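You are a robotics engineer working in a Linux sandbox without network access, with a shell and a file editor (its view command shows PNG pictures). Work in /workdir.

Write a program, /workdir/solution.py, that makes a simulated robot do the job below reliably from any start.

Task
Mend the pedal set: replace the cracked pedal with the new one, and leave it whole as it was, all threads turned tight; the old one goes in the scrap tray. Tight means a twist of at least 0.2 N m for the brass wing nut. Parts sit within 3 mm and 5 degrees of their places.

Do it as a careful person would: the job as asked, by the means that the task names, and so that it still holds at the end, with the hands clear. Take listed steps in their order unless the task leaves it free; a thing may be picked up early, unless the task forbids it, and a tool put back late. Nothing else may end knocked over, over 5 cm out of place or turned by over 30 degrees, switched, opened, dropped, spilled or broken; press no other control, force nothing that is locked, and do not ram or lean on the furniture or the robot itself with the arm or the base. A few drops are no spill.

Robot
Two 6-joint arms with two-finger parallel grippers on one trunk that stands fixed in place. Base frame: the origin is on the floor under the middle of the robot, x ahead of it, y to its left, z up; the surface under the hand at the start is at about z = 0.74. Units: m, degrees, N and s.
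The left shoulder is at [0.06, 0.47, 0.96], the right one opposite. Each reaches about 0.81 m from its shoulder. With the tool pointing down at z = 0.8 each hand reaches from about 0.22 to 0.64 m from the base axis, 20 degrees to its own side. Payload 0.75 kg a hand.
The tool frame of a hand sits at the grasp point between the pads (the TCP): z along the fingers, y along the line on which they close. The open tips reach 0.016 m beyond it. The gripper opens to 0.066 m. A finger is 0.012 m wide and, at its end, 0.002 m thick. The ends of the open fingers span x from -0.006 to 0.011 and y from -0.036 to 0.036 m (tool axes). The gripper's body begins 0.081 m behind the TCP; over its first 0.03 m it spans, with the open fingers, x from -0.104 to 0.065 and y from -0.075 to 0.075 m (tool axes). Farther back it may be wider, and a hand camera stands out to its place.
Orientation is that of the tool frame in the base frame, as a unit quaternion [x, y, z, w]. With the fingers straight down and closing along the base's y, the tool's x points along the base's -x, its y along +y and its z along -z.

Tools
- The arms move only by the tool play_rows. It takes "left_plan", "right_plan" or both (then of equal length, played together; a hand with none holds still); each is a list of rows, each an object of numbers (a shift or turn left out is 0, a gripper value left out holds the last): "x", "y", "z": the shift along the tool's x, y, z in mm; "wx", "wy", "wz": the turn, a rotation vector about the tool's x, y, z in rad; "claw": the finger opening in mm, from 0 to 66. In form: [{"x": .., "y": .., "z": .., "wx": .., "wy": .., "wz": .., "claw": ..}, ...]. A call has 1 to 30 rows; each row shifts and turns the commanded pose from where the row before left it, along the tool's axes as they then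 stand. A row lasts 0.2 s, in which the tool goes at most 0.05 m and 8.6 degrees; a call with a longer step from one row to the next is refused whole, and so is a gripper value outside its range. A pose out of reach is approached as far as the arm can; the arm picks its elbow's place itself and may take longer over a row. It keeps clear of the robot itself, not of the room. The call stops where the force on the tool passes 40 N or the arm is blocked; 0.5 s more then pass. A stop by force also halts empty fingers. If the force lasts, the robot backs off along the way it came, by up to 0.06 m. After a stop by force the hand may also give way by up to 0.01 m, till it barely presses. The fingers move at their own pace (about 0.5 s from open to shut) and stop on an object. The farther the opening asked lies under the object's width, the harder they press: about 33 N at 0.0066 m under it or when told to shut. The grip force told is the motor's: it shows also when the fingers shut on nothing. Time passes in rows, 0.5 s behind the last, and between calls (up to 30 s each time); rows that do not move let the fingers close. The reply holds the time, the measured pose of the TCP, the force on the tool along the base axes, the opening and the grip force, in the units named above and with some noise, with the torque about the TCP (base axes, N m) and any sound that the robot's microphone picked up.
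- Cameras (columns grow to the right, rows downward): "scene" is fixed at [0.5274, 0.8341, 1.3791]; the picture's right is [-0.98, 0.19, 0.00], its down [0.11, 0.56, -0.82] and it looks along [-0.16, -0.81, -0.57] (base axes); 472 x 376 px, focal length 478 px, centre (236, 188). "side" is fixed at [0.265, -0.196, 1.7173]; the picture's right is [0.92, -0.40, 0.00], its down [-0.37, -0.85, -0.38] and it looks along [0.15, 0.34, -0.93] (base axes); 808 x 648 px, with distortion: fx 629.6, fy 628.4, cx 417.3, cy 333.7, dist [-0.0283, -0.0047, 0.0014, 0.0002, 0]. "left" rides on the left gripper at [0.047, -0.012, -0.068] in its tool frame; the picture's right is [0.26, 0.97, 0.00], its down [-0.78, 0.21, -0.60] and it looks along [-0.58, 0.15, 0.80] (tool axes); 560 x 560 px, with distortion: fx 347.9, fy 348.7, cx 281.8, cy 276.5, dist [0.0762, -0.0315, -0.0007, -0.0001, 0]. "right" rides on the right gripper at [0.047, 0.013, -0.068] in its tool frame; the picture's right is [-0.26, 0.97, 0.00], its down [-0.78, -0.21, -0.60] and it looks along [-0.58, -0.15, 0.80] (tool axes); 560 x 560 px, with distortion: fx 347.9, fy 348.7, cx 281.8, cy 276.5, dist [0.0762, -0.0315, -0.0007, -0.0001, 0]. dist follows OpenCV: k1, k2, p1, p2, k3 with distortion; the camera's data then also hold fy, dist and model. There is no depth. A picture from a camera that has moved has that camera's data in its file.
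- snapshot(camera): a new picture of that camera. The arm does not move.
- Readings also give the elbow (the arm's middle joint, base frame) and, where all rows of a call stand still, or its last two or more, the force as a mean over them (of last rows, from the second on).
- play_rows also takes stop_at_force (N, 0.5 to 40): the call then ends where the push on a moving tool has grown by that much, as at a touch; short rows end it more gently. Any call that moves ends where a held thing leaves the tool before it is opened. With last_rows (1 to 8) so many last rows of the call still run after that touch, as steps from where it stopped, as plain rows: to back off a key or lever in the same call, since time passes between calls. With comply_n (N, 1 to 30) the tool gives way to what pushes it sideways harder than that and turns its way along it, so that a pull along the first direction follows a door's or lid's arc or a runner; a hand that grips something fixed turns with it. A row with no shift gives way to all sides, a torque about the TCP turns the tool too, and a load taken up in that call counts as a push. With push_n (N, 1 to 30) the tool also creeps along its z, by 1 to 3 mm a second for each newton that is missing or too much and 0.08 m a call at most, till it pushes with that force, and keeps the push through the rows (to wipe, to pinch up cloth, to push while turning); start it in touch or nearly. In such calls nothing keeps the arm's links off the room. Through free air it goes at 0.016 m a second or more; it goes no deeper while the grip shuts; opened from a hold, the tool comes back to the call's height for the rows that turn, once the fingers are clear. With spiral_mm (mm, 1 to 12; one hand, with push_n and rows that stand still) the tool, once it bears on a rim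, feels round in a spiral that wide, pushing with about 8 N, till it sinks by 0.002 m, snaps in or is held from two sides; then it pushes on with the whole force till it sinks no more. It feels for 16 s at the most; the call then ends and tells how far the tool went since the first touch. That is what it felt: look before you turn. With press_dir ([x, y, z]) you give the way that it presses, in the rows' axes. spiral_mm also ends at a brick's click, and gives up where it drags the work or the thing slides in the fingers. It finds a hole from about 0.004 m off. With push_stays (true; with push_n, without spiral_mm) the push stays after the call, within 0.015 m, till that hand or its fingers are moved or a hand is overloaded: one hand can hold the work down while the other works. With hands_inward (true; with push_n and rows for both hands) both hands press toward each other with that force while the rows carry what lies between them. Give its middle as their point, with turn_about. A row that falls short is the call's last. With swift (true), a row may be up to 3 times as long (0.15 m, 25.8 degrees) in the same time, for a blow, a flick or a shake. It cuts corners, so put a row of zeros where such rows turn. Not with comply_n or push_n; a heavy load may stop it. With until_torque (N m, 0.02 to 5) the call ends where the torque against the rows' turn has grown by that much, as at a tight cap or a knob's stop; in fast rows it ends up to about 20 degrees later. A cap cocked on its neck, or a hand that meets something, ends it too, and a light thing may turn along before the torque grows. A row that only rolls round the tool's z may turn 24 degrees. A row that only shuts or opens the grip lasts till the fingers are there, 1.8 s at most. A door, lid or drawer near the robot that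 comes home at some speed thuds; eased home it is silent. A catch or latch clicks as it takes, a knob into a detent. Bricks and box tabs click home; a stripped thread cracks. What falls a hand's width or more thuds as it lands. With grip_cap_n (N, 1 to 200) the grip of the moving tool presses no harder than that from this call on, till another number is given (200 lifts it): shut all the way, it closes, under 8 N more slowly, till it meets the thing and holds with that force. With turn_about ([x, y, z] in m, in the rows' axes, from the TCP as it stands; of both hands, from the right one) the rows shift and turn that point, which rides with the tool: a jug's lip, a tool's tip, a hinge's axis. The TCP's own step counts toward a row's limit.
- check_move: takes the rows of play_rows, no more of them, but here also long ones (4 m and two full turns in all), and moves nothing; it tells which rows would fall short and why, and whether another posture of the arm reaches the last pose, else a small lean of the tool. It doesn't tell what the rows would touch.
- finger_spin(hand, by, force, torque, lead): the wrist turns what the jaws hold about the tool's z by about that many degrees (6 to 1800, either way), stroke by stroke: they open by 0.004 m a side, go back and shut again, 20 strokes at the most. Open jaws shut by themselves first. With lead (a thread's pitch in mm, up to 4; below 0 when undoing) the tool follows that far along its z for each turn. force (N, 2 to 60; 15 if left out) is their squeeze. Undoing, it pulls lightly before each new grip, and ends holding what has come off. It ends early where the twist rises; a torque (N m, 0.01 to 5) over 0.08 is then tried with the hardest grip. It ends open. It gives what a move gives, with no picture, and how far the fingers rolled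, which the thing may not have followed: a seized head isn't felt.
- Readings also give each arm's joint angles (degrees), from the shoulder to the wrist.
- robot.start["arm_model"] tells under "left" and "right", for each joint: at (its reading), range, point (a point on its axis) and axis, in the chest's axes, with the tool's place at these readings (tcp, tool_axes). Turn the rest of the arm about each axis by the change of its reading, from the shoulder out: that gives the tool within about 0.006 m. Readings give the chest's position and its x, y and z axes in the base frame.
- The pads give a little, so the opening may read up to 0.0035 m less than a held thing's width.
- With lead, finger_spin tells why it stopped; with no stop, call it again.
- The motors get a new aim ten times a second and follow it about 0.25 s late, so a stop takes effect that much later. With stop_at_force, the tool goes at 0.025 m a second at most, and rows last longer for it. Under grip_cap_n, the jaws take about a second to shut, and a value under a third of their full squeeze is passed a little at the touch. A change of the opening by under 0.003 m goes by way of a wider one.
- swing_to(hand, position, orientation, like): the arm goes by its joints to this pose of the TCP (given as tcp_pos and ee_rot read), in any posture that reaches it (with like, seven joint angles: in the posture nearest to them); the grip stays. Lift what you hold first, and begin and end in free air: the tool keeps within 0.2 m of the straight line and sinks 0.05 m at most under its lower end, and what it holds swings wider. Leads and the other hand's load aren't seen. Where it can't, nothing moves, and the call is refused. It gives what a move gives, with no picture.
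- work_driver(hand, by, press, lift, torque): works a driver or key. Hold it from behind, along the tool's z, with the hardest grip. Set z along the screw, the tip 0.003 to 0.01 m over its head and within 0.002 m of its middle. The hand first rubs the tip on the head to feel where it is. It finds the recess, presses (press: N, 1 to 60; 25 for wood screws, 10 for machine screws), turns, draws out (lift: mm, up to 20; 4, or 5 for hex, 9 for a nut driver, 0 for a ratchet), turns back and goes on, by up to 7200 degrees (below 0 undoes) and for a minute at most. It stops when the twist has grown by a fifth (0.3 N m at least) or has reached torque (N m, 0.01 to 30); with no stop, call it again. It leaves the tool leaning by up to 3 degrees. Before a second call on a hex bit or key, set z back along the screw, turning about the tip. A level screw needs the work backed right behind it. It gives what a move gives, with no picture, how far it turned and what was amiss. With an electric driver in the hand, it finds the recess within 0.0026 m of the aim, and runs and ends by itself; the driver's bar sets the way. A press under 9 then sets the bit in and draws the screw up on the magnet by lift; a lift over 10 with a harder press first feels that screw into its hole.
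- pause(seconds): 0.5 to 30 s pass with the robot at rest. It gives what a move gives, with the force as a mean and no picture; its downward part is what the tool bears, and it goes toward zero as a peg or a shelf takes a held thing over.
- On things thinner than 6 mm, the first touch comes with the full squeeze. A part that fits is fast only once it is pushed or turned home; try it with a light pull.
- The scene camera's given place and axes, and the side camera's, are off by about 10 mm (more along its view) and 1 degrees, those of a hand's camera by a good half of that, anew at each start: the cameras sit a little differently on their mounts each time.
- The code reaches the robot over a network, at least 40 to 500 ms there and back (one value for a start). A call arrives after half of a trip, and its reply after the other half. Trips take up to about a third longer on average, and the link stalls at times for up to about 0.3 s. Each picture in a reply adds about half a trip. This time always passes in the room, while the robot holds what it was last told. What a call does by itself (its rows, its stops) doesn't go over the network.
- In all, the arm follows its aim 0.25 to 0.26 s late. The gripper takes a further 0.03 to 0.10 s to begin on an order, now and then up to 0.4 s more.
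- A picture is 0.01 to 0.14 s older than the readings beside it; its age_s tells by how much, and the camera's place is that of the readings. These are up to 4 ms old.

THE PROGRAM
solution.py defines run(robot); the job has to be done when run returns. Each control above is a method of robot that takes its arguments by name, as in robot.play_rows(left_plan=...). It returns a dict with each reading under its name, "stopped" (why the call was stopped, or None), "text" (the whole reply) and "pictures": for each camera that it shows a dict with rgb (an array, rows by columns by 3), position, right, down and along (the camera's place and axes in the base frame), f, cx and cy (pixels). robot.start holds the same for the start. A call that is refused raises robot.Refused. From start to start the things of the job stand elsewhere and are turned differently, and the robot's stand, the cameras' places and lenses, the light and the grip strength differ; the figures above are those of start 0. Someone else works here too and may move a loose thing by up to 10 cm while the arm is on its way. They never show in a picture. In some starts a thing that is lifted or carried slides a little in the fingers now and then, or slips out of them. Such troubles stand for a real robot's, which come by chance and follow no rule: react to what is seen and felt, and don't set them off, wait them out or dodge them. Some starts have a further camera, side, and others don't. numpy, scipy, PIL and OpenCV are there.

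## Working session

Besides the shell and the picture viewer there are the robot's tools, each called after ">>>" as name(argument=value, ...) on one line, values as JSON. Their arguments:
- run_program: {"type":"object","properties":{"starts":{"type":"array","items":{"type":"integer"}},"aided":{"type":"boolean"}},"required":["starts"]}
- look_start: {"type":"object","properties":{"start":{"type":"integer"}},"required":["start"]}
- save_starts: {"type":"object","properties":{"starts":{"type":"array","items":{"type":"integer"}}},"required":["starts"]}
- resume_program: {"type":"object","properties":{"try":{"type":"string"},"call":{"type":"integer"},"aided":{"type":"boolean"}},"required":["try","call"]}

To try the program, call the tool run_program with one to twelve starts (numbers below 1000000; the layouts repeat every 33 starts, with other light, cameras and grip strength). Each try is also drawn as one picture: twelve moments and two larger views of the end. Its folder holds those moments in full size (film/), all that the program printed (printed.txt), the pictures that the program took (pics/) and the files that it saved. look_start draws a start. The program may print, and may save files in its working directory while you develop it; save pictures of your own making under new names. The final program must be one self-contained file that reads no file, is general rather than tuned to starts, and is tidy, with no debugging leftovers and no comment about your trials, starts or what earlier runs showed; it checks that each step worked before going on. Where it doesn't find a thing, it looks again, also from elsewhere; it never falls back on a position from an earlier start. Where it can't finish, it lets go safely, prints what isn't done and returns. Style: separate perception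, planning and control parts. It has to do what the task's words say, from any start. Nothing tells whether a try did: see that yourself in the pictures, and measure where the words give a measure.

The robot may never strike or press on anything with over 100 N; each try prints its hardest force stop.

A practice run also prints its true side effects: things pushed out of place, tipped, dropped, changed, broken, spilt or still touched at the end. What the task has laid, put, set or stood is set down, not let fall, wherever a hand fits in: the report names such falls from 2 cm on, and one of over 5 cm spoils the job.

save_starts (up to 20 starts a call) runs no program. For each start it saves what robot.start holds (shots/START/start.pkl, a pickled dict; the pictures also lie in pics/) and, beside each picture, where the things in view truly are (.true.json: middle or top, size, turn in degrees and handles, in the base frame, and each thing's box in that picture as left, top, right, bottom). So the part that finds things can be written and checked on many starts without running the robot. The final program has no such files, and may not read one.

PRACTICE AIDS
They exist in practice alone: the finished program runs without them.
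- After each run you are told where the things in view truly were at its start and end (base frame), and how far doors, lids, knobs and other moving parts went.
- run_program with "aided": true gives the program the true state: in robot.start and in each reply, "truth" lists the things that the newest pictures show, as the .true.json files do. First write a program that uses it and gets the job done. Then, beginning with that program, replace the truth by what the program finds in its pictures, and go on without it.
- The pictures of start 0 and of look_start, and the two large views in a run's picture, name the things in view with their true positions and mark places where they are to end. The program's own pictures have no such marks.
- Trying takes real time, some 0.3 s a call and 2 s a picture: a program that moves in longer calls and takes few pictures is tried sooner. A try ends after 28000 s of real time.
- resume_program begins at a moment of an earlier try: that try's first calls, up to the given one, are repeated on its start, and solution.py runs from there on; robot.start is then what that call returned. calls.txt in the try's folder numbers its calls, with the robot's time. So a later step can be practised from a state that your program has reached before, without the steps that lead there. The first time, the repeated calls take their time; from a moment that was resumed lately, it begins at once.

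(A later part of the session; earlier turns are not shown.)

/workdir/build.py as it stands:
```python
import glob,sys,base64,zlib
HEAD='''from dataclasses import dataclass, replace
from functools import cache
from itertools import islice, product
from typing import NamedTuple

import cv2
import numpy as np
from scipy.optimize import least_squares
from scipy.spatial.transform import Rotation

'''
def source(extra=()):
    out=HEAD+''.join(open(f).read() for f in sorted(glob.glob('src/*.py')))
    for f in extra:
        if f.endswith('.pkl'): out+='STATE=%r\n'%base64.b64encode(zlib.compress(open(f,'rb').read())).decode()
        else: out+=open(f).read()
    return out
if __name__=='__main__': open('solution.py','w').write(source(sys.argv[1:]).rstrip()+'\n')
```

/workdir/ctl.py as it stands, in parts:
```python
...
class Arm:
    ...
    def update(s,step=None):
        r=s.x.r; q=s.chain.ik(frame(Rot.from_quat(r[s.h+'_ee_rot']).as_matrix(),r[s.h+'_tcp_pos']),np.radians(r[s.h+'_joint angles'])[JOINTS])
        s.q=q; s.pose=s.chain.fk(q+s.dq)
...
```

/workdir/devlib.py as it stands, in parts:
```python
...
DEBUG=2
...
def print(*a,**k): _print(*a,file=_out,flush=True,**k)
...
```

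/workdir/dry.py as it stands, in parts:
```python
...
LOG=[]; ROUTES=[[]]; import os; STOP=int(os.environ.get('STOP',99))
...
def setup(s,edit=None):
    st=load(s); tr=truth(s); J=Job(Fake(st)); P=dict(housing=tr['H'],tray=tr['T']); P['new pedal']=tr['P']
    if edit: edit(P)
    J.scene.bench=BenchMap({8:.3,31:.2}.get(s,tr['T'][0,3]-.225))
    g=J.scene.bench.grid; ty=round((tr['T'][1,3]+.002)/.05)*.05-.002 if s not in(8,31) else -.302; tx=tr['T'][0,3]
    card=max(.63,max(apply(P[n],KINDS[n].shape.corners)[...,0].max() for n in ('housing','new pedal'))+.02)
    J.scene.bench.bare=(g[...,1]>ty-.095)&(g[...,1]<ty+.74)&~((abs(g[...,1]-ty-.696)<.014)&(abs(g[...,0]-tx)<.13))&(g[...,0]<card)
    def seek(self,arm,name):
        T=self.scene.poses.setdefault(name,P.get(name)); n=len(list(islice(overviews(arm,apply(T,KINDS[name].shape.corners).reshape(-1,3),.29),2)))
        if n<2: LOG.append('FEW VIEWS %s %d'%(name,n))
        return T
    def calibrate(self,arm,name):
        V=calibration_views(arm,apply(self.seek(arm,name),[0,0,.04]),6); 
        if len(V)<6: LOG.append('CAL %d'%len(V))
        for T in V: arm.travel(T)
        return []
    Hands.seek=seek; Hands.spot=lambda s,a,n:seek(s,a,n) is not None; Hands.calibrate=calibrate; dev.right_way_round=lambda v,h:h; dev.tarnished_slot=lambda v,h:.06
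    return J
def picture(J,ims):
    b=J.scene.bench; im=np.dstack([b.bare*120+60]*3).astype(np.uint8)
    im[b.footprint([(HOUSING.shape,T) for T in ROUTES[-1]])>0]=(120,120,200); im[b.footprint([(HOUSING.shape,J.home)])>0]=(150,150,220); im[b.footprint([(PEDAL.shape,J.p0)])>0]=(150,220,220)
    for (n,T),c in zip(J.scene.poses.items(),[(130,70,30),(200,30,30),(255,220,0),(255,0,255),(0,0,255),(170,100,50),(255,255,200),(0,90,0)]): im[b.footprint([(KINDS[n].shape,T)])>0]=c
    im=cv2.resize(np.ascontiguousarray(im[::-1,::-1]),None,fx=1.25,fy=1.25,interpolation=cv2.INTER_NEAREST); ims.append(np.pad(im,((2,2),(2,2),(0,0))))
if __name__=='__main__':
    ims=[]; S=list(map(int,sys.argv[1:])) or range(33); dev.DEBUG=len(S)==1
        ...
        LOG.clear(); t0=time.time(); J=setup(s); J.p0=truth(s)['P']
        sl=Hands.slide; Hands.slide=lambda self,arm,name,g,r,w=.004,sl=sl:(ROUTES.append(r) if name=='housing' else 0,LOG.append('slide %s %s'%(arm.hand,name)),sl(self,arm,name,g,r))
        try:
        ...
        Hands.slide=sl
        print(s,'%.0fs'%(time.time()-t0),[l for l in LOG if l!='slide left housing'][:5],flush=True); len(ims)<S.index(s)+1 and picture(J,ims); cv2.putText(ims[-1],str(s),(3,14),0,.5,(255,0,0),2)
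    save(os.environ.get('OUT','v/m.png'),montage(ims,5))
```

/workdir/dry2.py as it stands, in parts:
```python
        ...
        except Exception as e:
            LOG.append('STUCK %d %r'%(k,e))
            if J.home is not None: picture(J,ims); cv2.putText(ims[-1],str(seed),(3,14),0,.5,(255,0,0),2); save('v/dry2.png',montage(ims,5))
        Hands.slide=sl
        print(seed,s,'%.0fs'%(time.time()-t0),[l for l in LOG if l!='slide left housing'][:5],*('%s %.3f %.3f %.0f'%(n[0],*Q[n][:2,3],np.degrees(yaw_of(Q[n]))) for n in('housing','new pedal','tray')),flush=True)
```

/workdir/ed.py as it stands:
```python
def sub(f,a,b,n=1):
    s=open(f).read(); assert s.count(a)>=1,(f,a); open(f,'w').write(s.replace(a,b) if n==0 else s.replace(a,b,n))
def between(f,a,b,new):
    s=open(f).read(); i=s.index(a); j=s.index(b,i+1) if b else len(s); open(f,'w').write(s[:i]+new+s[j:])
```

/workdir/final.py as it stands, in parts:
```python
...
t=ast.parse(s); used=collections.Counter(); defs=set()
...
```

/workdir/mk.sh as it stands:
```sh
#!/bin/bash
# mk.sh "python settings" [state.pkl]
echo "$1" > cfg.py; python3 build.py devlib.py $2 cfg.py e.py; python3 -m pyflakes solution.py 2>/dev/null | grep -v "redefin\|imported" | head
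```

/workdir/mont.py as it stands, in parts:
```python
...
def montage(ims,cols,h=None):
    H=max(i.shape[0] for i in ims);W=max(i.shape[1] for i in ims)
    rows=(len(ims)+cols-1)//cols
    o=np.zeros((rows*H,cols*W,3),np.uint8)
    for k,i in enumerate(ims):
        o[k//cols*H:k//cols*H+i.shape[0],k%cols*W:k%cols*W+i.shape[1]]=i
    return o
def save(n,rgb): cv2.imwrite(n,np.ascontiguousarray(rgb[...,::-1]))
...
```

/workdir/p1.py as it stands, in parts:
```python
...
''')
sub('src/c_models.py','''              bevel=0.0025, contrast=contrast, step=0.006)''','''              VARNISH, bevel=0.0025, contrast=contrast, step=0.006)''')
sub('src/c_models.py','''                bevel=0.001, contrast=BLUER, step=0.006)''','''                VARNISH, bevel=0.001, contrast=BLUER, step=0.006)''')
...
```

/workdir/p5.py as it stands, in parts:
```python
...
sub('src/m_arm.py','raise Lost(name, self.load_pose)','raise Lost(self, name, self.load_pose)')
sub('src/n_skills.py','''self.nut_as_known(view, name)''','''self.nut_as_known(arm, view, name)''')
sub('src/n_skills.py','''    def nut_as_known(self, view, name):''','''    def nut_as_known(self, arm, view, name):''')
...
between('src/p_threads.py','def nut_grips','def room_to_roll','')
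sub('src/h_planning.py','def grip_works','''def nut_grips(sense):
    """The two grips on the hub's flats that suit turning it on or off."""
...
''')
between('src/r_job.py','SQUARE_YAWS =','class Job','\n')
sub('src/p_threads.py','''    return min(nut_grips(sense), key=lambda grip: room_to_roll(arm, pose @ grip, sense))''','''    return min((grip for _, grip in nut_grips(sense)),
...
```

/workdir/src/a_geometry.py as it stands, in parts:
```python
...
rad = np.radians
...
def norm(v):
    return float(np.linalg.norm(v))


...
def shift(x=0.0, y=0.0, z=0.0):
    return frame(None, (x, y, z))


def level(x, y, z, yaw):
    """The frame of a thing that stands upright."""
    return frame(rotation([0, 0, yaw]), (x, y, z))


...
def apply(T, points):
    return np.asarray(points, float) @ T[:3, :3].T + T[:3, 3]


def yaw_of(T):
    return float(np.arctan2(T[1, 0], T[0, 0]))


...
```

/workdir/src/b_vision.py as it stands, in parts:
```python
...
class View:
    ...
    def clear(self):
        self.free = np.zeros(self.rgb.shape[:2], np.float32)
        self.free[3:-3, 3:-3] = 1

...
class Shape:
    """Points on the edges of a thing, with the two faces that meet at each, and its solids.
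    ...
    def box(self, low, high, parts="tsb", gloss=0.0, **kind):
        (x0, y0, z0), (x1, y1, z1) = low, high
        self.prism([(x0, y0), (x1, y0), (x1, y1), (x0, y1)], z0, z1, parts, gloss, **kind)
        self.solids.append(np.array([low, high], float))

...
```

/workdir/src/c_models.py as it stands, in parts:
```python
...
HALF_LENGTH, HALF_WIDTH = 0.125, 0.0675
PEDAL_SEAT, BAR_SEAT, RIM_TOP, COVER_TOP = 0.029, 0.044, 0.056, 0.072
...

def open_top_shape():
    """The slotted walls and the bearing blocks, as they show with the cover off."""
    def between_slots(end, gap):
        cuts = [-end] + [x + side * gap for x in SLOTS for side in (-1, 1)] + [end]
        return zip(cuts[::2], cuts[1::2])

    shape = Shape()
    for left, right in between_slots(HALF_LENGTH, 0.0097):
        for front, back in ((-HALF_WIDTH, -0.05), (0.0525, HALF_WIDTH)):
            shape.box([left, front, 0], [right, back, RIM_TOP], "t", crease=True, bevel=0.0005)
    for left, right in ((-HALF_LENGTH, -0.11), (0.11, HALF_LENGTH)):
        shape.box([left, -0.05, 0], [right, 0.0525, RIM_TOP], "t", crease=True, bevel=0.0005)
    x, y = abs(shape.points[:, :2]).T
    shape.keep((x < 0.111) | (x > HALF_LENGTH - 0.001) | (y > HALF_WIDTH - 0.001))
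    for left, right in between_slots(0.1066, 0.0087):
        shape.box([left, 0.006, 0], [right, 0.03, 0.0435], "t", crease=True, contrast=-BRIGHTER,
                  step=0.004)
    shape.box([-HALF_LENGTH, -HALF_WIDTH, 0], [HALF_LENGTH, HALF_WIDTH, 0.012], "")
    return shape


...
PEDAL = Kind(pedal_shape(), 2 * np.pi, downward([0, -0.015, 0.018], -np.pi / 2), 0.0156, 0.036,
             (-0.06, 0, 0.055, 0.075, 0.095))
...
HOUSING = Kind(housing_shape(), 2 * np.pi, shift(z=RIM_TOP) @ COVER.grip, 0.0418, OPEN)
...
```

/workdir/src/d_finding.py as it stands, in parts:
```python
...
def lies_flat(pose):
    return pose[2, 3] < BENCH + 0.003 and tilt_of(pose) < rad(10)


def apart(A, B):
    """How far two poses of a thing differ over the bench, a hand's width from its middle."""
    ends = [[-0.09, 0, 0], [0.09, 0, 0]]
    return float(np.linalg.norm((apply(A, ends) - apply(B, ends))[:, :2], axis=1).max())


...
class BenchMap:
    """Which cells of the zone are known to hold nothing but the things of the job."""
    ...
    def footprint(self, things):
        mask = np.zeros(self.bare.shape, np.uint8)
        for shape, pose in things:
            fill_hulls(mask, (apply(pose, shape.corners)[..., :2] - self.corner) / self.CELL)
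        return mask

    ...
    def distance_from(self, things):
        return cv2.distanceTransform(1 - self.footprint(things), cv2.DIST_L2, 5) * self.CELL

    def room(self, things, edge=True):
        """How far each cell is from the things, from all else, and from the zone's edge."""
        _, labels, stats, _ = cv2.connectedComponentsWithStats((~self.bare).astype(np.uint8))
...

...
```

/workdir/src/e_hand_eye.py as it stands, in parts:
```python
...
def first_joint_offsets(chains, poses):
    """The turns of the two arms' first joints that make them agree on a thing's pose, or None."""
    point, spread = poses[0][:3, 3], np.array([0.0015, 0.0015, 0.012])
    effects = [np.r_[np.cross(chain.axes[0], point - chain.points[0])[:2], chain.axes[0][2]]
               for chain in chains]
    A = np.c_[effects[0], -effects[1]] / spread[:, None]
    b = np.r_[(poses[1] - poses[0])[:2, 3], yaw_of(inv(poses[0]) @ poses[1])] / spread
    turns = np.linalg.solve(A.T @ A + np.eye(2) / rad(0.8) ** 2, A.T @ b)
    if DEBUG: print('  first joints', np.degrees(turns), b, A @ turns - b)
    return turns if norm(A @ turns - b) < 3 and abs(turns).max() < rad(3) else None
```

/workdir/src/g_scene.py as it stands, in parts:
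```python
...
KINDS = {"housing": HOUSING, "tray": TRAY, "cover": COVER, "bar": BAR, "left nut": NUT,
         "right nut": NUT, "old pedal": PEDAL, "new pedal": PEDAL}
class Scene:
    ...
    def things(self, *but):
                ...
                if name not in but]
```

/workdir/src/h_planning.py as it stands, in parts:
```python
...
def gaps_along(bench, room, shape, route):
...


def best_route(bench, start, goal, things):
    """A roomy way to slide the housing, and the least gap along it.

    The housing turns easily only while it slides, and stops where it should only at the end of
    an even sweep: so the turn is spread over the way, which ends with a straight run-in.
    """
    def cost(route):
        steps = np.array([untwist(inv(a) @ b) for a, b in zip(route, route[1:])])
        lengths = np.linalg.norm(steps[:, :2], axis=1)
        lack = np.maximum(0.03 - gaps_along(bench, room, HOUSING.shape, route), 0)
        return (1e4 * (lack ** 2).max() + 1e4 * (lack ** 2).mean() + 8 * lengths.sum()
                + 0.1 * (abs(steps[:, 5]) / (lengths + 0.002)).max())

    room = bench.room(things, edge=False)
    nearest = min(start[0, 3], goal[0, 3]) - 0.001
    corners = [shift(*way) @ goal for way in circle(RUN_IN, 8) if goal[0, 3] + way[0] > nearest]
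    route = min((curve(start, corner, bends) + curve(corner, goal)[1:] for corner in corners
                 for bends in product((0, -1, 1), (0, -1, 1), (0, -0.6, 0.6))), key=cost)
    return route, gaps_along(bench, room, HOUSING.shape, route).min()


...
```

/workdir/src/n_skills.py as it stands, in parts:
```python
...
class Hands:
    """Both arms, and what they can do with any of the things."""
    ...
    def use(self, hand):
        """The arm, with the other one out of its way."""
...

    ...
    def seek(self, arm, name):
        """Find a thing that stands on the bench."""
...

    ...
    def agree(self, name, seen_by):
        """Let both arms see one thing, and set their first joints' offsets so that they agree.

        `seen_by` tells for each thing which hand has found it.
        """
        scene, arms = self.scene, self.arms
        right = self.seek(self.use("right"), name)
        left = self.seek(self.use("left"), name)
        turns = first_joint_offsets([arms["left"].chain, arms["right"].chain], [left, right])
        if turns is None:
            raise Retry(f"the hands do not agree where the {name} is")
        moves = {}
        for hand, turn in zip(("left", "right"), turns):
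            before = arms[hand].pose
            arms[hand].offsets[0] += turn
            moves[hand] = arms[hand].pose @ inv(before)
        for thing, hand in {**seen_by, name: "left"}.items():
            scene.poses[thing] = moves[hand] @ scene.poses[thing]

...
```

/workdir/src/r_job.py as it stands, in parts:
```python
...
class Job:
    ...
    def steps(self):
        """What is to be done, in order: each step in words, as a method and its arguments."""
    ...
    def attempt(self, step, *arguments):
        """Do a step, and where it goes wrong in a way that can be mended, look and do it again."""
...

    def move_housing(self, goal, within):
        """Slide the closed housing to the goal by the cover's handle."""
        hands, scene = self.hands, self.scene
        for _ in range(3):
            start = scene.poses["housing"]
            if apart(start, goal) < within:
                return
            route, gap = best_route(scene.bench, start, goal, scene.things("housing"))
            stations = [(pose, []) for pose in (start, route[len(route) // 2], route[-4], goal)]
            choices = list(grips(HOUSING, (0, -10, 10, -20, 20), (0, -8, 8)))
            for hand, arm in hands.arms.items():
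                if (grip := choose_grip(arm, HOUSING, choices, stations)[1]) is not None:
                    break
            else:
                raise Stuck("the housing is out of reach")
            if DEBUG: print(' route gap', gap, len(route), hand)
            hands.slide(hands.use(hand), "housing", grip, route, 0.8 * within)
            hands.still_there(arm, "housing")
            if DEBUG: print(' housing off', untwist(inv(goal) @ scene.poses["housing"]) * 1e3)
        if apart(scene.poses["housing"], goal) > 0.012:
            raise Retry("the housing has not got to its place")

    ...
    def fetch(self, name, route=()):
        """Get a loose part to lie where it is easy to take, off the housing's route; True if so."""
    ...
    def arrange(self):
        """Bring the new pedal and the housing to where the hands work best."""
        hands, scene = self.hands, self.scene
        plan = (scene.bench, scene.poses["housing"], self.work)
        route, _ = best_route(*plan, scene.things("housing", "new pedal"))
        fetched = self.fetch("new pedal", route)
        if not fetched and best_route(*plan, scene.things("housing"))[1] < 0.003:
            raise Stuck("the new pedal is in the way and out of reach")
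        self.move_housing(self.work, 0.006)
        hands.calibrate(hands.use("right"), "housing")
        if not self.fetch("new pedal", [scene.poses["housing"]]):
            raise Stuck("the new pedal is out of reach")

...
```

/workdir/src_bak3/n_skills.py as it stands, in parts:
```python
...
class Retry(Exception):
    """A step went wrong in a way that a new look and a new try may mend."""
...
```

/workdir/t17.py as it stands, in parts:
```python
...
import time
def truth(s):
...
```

View /workdir/runs/040_start51/film.png

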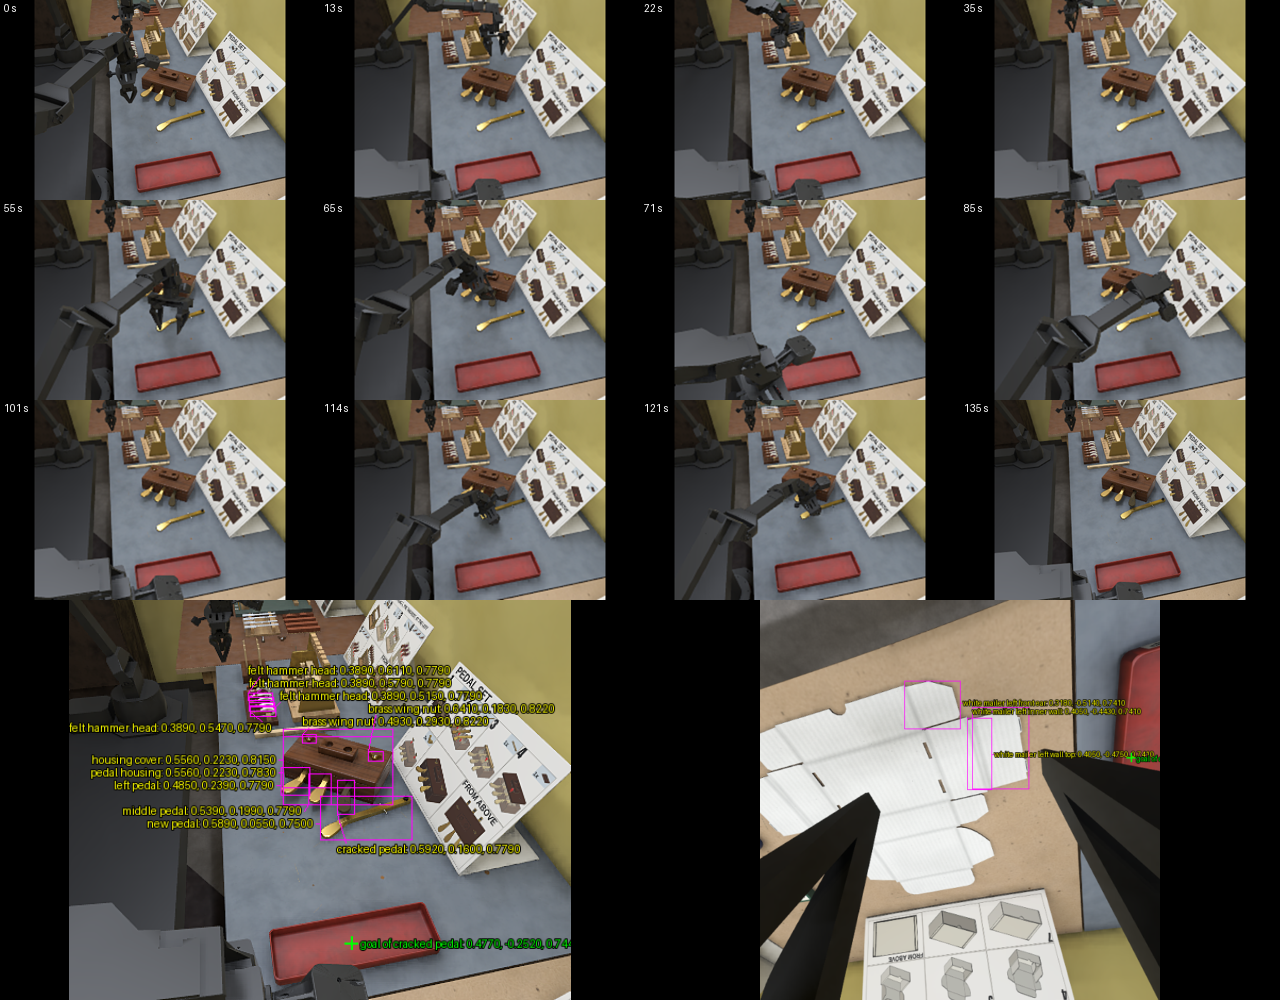

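```bash
cd /workdir && cat > dry3.py <<'EOF'
from dry import *
import dry,os
TR={s:truth(s) for s in range(33)}
def make(seed):
    r=np.random.default_rng(seed); B=BenchMap(0)
    if seed==0: return 18,{'new pedal':level(.589,.055,.74,rad(-78))@shift(-.0065,.03)}
    while True:
        s=int(r.integers(33)); t=TR[s]; a=r.uniform(0,6.283); P={'tray':t['T'],'housing':t['H'],'new pedal':shift(*(r.uniform(.05,.1)*np.array([np.cos(a),np.sin(a)])))@t['P']@level(0,0,0,rad(r.uniform(-15,15)))}
        pts=apply(P['new pedal'],PEDAL.shape.corners).reshape(-1,3)
        if pts[:,0].min()<{8:.3,31:.2}.get(s,t['T'][0,3]-.225)+.005 or pts[:,0].max()>.725: continue
        th=lambda n:[(KINDS[n].shape,P[n])]
        if min(B.distance_from(th(m))[B.footprint(th('new pedal'))>0].min(initial=1) for m in('housing','tray'))>.005: return s,P
if __name__=='__main__':
    ims=[]; S=range(*map(int,sys.argv[1].split(':'))) if ':' in sys.argv[1] else list(map(int,sys.argv[1:])); dev.DEBUG=len(S)==1
    for seed in S:
        s,Q=make(seed); LOG.clear(); t0=time.time(); J=setup(s,lambda P:P.update(Q)); J.p0=Q['new pedal']; k=0; ROUTES.append([])
        sl=Hands.slide; Hands.slide=lambda self,arm,name,g,r,w=.004,sl=sl:(ROUTES.append(r) if name=='housing' else 0,LOG.append('slide %s %s'%(arm.hand,name)),sl(self,arm,name,g,r))
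        try:
            for k,(w,f,*a) in enumerate(J.steps()[:3]): J.attempt(f,*a)
        except Exception as e:
            LOG.append('STUCK %d %r'%(k,e))
            if J.home is not None: picture(J,ims); cv2.putText(ims[-1],str(seed),(3,14),0,.5,(255,0,0),2); save(os.environ.get('OUT','v/dry3.png'),montage(ims,5))
        Hands.slide=sl; T=Q['new pedal']
        print(seed,s,'%.0fs'%(time.time()-t0),[l for l in LOG if l!='slide left housing'][:5],'%.3f %.3f %.0f'%(*T[:2,3],np.degrees(yaw_of(T))),flush=True)
EOF
export OMP_NUM_THREADS=1; (timeout 560 python3 dry3.py 0:200:2 > dry3a.out 2>&1 &) ; OUT=v/dry3b.png timeout 560 python3 dry3.py 1:200:2 > dry3b.out 2>&1; cat dry3?.out | wc -l; grep -h "STUCK\|VIEWS new pedal 0\|LIMIT\|JUMP" dry3?.out | cut -c1-190
```

```text
92
0 18 6s ["STUCK 1 Stuck('the new pedal is in the way and out of reach')"] 0.617 0.068 -78
47 24 8s ['FEW VIEWS new pedal 0', "STUCK 1 Stuck('the new pedal is out of reach')"] 0.665 -0.015 2
83 24 9s ['FEW VIEWS new pedal 0', "STUCK 1 Stuck('the new pedal is out of reach')"] 0.678 0.021 5
```

```bash
cd /workdir && python3 - <<'EOF'
from ed import *
c,h,r='src/c_models.py','src/h_planning.py','src/r_job.py'
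sub(c,'''def open_top_shape():''','''def foot_shape():
    """As much of the housing as can touch a part that lies flat on the bench."""
    shape = Shape()
    shape.box([-HALF_LENGTH, -HALF_WIDTH, 0], [HALF_LENGTH, HALF_WIDTH, PEDAL_SEAT], "")
    return shape


def open_top_shape():''')
sub(h,'''def best_route(bench, start, goal, things):
    """A roomy way to slide the housing, and the least gap along it.

    The housing turns easily only while it slides, and stops where it should only at the end of
    an even sweep: so the turn is spread over the way, which ends with a straight run-in.
    """
''','''def best_route(bench, start, goal, things, low=()):
    """A roomy way to slide the housing, and the least gap along it.

    The housing turns easily only while it slides, and stops where it should only at the end of
    an even sweep: so the turn is spread over the way, which ends with a straight run-in.
    Its pedals may pass over the `low` things.
    """
    def gaps(route):
        return np.min([gaps_along(bench, *layer, route) for layer in layers], 0)

''')
sub(h,'np.maximum(0.03 - gaps_along(bench, room, HOUSING.shape, route), 0)','np.maximum(0.03 - gaps(route), 0)')
sub(h,'''    room = bench.room(things, edge=False)
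    nearest =''','''    layers = [(bench.room(things, edge=False), HOUSING.shape)]
    if low:
        layers.append((bench.distance_from(low), foot_shape()))
    nearest =''')
sub(h,'return route, gaps_along(bench, room, HOUSING.shape, route).min()','return route, gaps(route).min()')
sub(r,'''    def move_housing(self, goal, within):''','''    def route_to(self, goal):
        """The best way for the housing, past the new pedal where that lies, and its least gap."""
        scene, pedal = self.scene, self.scene.poses.get("new pedal")
        plan = (scene.bench, scene.poses["housing"], goal)
        if pedal is None or not lies_flat(pedal):
            return best_route(*plan, scene.things("housing"))
        return best_route(*plan, scene.things("housing", "new pedal"), [(PEDAL.shape, pedal)])

    def move_housing(self, goal, within):''')
sub(r,'route, gap = best_route(scene.bench, start, goal, scene.things("housing"))','route, _ = self.route_to(goal)')
sub(r,"print(' route gap', gap, len","print(' route gap', self.route_to(goal)[1], len")
sub(r,'''        plan = (scene.bench, scene.poses["housing"], self.work)
        route, _ = best_route(*plan, scene.things("housing", "new pedal"))
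        fetched = self.fetch("new pedal", route)
        if not fetched and best_route(*plan, scene.things("housing"))[1] < 0.003:
''','''        route, _ = best_route(scene.bench, scene.poses["housing"], self.work,
                              scene.things("housing", "new pedal"))
        if not self.fetch("new pedal", route) and self.route_to(self.work)[1] < 0.003:
''')
EOF
python3 dry3.py 0 2>&1 | grep -v "^   \|reach\|width\|slid " | cut -c1-200 | tail -20
```

```text
 front 0.252 work [355.  25.]
 route gap 0.012 18 left
 housing off [-0.001 -0.     0.     0.     0.     0.   ]
 draw left [-0.064 -0.004 -0.007 -0.524 -0.578 -2.975] [ 0.617 -0.032] -98.0
 draw right [-0.064  0.002 -0.005  0.536 -0.32   3.042] [ 0.597 -0.112] -78.00000014784861
 lift right [-0.014  0.    -0.    -0.     0.175  0.   ] [ 0.433 -0.156] -90.0
  lay new pedal [ 0.  -0.  -0.5  0.  -0.  -0. ] [-1.2  0.   0.1]
 spots 0.011 [('cover', array([0.401, 0.244]), 0), ('bar', array([0.385, 0.356]), 0), ('left nut', array([0.321, 0.412]), -90), ('right nut', array([ 0.281, -0.228]), -90)]
0 18 15s ['slide left new pedal', 'slide right new pedal'] 0.617 0.068 -78
```

```bash
cd /workdir && ./mk.sh "LAST=3"
```

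```text
(no output)
```

>>> run_program(starts=[51])

```text
start 51: the program ran to its end; ended at 222 s after 128 calls; force stops 0; side effects: none; picture: runs/041_start51/film.png
truly, at the start (base frame, m): pedal housing middle [0.556, 0.223, 0.783], turned -37.0 degrees; left pedal middle [0.485, 0.239, 0.779], turned -37.0 degrees; middle pedal middle [0.539, 0.199, 0.779], turned -37.0 degrees; new pedal middle [0.559, -0.013, 0.75], turned -80.0 degrees; housing cover middle [0.556, 0.223, 0.815], turned -37.0 degrees; brass wing nut middle [0.493, 0.293, 0.822], turned -37.0 degrees; brass wing nut middle [0.641, 0.183, 0.822], turned -37.0 degrees; cracked pedal middle [0.592, 0.16, 0.779], turned -37.0 degrees; brass scrap top [0.477, -0.252, 0.744], turned -90.0 degrees; felt hammer head middle [0.389, 0.515, 0.779], turned -90.0 degrees; hammer rest rail middle [0.482, 0.442, 0.748], turned -1.0 degrees; felt hammer head middle [0.389, 0.547, 0.779], turned -90.0 degrees; felt hammer head middle [0.389, 0.579, 0.779], turned -90.0 degrees; felt hammer head middle [0.389, 0.611, 0.779], turned -90.0 degrees; scrap tray middle [0.477, -0.252, 0.754], turned -90.0 degrees; head rack middle [0.385, 0.595, 0.761], turned -90.0 degrees
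truly, at the end (base frame, m): pedal housing middle [0.355, 0.022, 0.783], turned -91.0 degrees; left pedal middle [0.326, 0.089, 0.779], turned -91.0 degrees; middle pedal middle [0.325, 0.022, 0.779], turned -91.0 degrees; new pedal middle [0.401, -0.165, 0.75], turned -91.0 degrees; housing cover middle [0.355, 0.022, 0.815], turned -91.0 degrees; brass wing nut middle [0.374, 0.114, 0.822], turned -91.0 degrees; brass wing nut middle [0.372, -0.07, 0.822], turned -91.0 degrees; cracked pedal middle [0.324, -0.045, 0.779], turned -91.0 degrees; brass scrap top [0.477, -0.252, 0.744], turned -90.0 degrees; white mailer left front ear middle [0.318, -0.514, 0.741], turned to -0.0 degrees (shut 90.0, open 0.0); white mailer left wall top middle [0.405, -0.475, 0.741], turned to 0.0 degrees (shut 90.0, open 0.0); white mailer left inner wall middle [0.405, -0.443, 0.741], turned to 0.0 degrees (shut 90.0, open 0.0); white mailer left outer wall middle [0.405, -0.507, 0.741], turned to -0.0 degrees (shut 90.0, open 0.0); white mailer front wall middle [0.317, -0.63, 0.741], turned to 0.0 degrees (shut 90.0, open 0.0); white mailer middle [0.405, -0.63, 0.741], turned -90.0 degrees; white mailer left back ear middle [0.492, -0.514, 0.741], turned to 0.0 degrees (shut 90.0, open 0.0)
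truly, parts that move: white mailer left front ear turns from 90 (shut) to 0 (open) degrees: -0 at the start, -0 to -0 on the way, -0 at the end; white mailer left wall top turns from 90 (shut) to 0 (open) degrees: 0 at the start, 0 to 0 on the way, 0 at the end; white mailer left inner wall turns from 90 (shut) to 0 (open) degrees: 0 at the start, 0 to 0 on the way, 0 at the end; white mailer left outer wall turns from 90 (shut) to 0 (open) degrees: -0 at the start, -0 to -0 on the way, -0 at the end; white mailer front wall turns from 90 (shut) to 0 (open) degrees: 0 at the start, 0 to 0 on the way, 0 at the end; white mailer left back ear turns from 90 (shut) to 0 (open) degrees: 0 at the start, 0 to 0 on the way, 0 at the end
done 128 t 221
```

```bash
cd /workdir && grep -v "^   \|offsets\|held firm\|pins" runs/041_start51/trace.txt | cut -c1-150 | tail -48
```

```text
== survey call 0 t 0 cpu 2
 seek housing True (array([558.3 , 222.95]), '-35.3', '0.78')
 seek tray True (array([ 474.9 , -245.89]), '0.3', '1.00')
 seek new pedal True (array([602.29, -14.28]), '-80.7', '1.00')
 seek new pedal True (array([602.43, -13.99]), '-80.7', '1.00')
 seek new pedal True (array([590.26,  10.99]), '-79.1', '1.00')
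  first joints [0.6  1.99] [  8.11 -16.65  -2.2 ] [-0.2   0.69 -1.57]
 front 0.2500000000000001 work [355.    27.56]
CHECKPOINT 1 call 40
== arrange call 40 t 77 cpu 14
 seek new pedal True (array([585.29,   4.49]), '-79.2', '1.00')
 lift right [-0.03  0.   -0.    0.81 -0.    3.03] [ 0.43 -0.16] -90.0
  recheck new pedal [ 0.52 -0.04  0.62]
  reach new pedal [ 0.17  0.24  0.19 -0.29 -4.88 -2.18]
  width 0.0157
  along near 0.95 53 far 0.73 41
  lay new pedal [-1.    0.68  0.31  2.72  5.48 -2.29] [-3.6 -5.4  1.9]
 seek new pedal True (array([ 431.45, -154.98]), '-90.2', '1.00')
 route gap 0.046350397 18 left
  track share 0.96 n 107 [ 0.54  0.32 -1.57] [0.32 0.33 1.57]
  reach housing [ 0.37  0.02 -1.82 -0.2   2.    0.08]
  width 0.042
  along near 0.86 70 far 0.73 35
  dragged 0.64 52 [ 0.43 -0.17 -0.08 -0.43 -5.81 -7.14]
  slid housing [ -0.07  -1.22   0.08   0.     0.   -13.03] [-1.8 19.2  1.8] 0.0419 0.03247307034570354
  track share 0.92 n 103 [-0.33  0.3   1.24] [0.32 0.33 1.49]
 housing off [ -0.39  -0.92   0.     0.     0.   -11.79]
 seek housing True (array([353.49,  24.71]), '-90.0', '0.74')
 seek new pedal True (array([ 431.94, -155.97]), '-89.7', '1.00')
CHECKPOINT 2 call 119
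== choose_spots call 119 t 195 cpu 27
 seek housing True (array([354.77,  28.28]), '-90.6', '0.88')
 spots 0.011 [('cover', array([0.41, 0.25]), 180), ('bar', array([0.38, 0.36]), 180), ('left nut', array([0.33, 0.42]), -90), ('right nut', array([ 0.
CHECKPOINT 3 call 128
```

```bash
cd /workdir && grep -h "first joints" runs/03[0-9]_*/trace.txt runs/04*/trace.txt | python3 -c "
import sys,re,numpy as np
A=np.array([[float(x) for x in re.findall(r'-?\d+\.\d*',l)] for l in sys.stdin if len(re.findall(r'-?\d+\.\d*',l))==8]); np.set_printoptions(precision=2,suppress=True)
print(len(A),'turn sd',A[:,:2].std(0),'max',np.sort(abs(A[:,:2]).max(1))[-6:],'res',np.sort(np.linalg.norm(A[:,5:],axis=1))[-8:], A[:,5:].std(0))"; sed -n 1,200p runs/040_start51/calls.txt | sed -n 24,60p | cut -c1-60 | tr '\n' ';' | cut -c1-900
```

```text
34 turn sd [0.92 1.12] max [1.99 1.99 2.01 2.14 2.34 2.41] res [1.25 1.31 1.39 1.41 1.73 2.08 2.19 2.39] [0.22 0.42 0.89]
24 46.7 s snapshot;25 48.8 s play_rows;26 48.8 s snapshot;27 54.9 s play_rows;28 55.0 s snapshot;29 58.0 s play_rows;30 58.1 s snapshot;31 60.0 s play_rows;32 60.0 s snapshot;33 63.8 s play_rows;34 63.9 s snapshot;35 65.0 s play_rows;36 65.1 s snapshot;37 71.0 s play_rows;38 72.1 s play_rows;39 76.0 s play_rows;40 76.0 s snapshot;41 80.4 s play_rows;42 85.0 s play_rows;43 85.1 s snapshot;44 86.3 s play_rows;45 86.4 s snapshot;46 91.1 s play_rows;47 94.9 s play_rows;48 95.0 s snapshot;49 100.9 s play_rows;50 104.1 s play_rows;51 104.2 s snapshot;52 106.0 s play_rows;53 108.2 s play_rows;54 108.2 s snapshot;55 109.2 s play_rows;56 109.9 s play_rows;57 110.7 s play_rows;58 112.1 s play_rows;59 112.9 s play_rows;60 113.7 s play_rows;
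```

```bash
cd /workdir && python3 - <<'EOF'
from ed import *
n,e='src/n_skills.py','src/e_hand_eye.py'
sub(n,'''        right = self.seek(self.use("right"), name)
        left = self.seek(self.use("left"), name)
        turns = first_joint_offsets([arms["left"].chain, arms["right"].chain], [left, right])
''','''        right, left, again = (self.seek(self.use(hand), name) for hand in ("right", "left", "right"))
        if DEBUG: print('  agree again %.1f' % (1e3 * apart(right, again)))
        if apart(right, again) > 0.008:
            raise Retry(f"the {name} was moved between two looks")
        scene.poses[name] = left
        turns = first_joint_offsets([arms["left"].chain, arms["right"].chain], [left, right])
''')
sub(n,'''        right, left, again = (self.seek(self.use(hand), name) for hand in ("right", "left", "right"))
''','''        right, left, again = (self.seek(self.use(h), name) for h in ("right", "left", "right"))
''')
sub(e,'norm(A @ turns - b) < 3 and abs(turns).max() < rad(3)','norm(A @ turns - b) < 6 and abs(turns).max() < rad(5)')
EOF
./mk.sh ""
```

```text
(no output)
```

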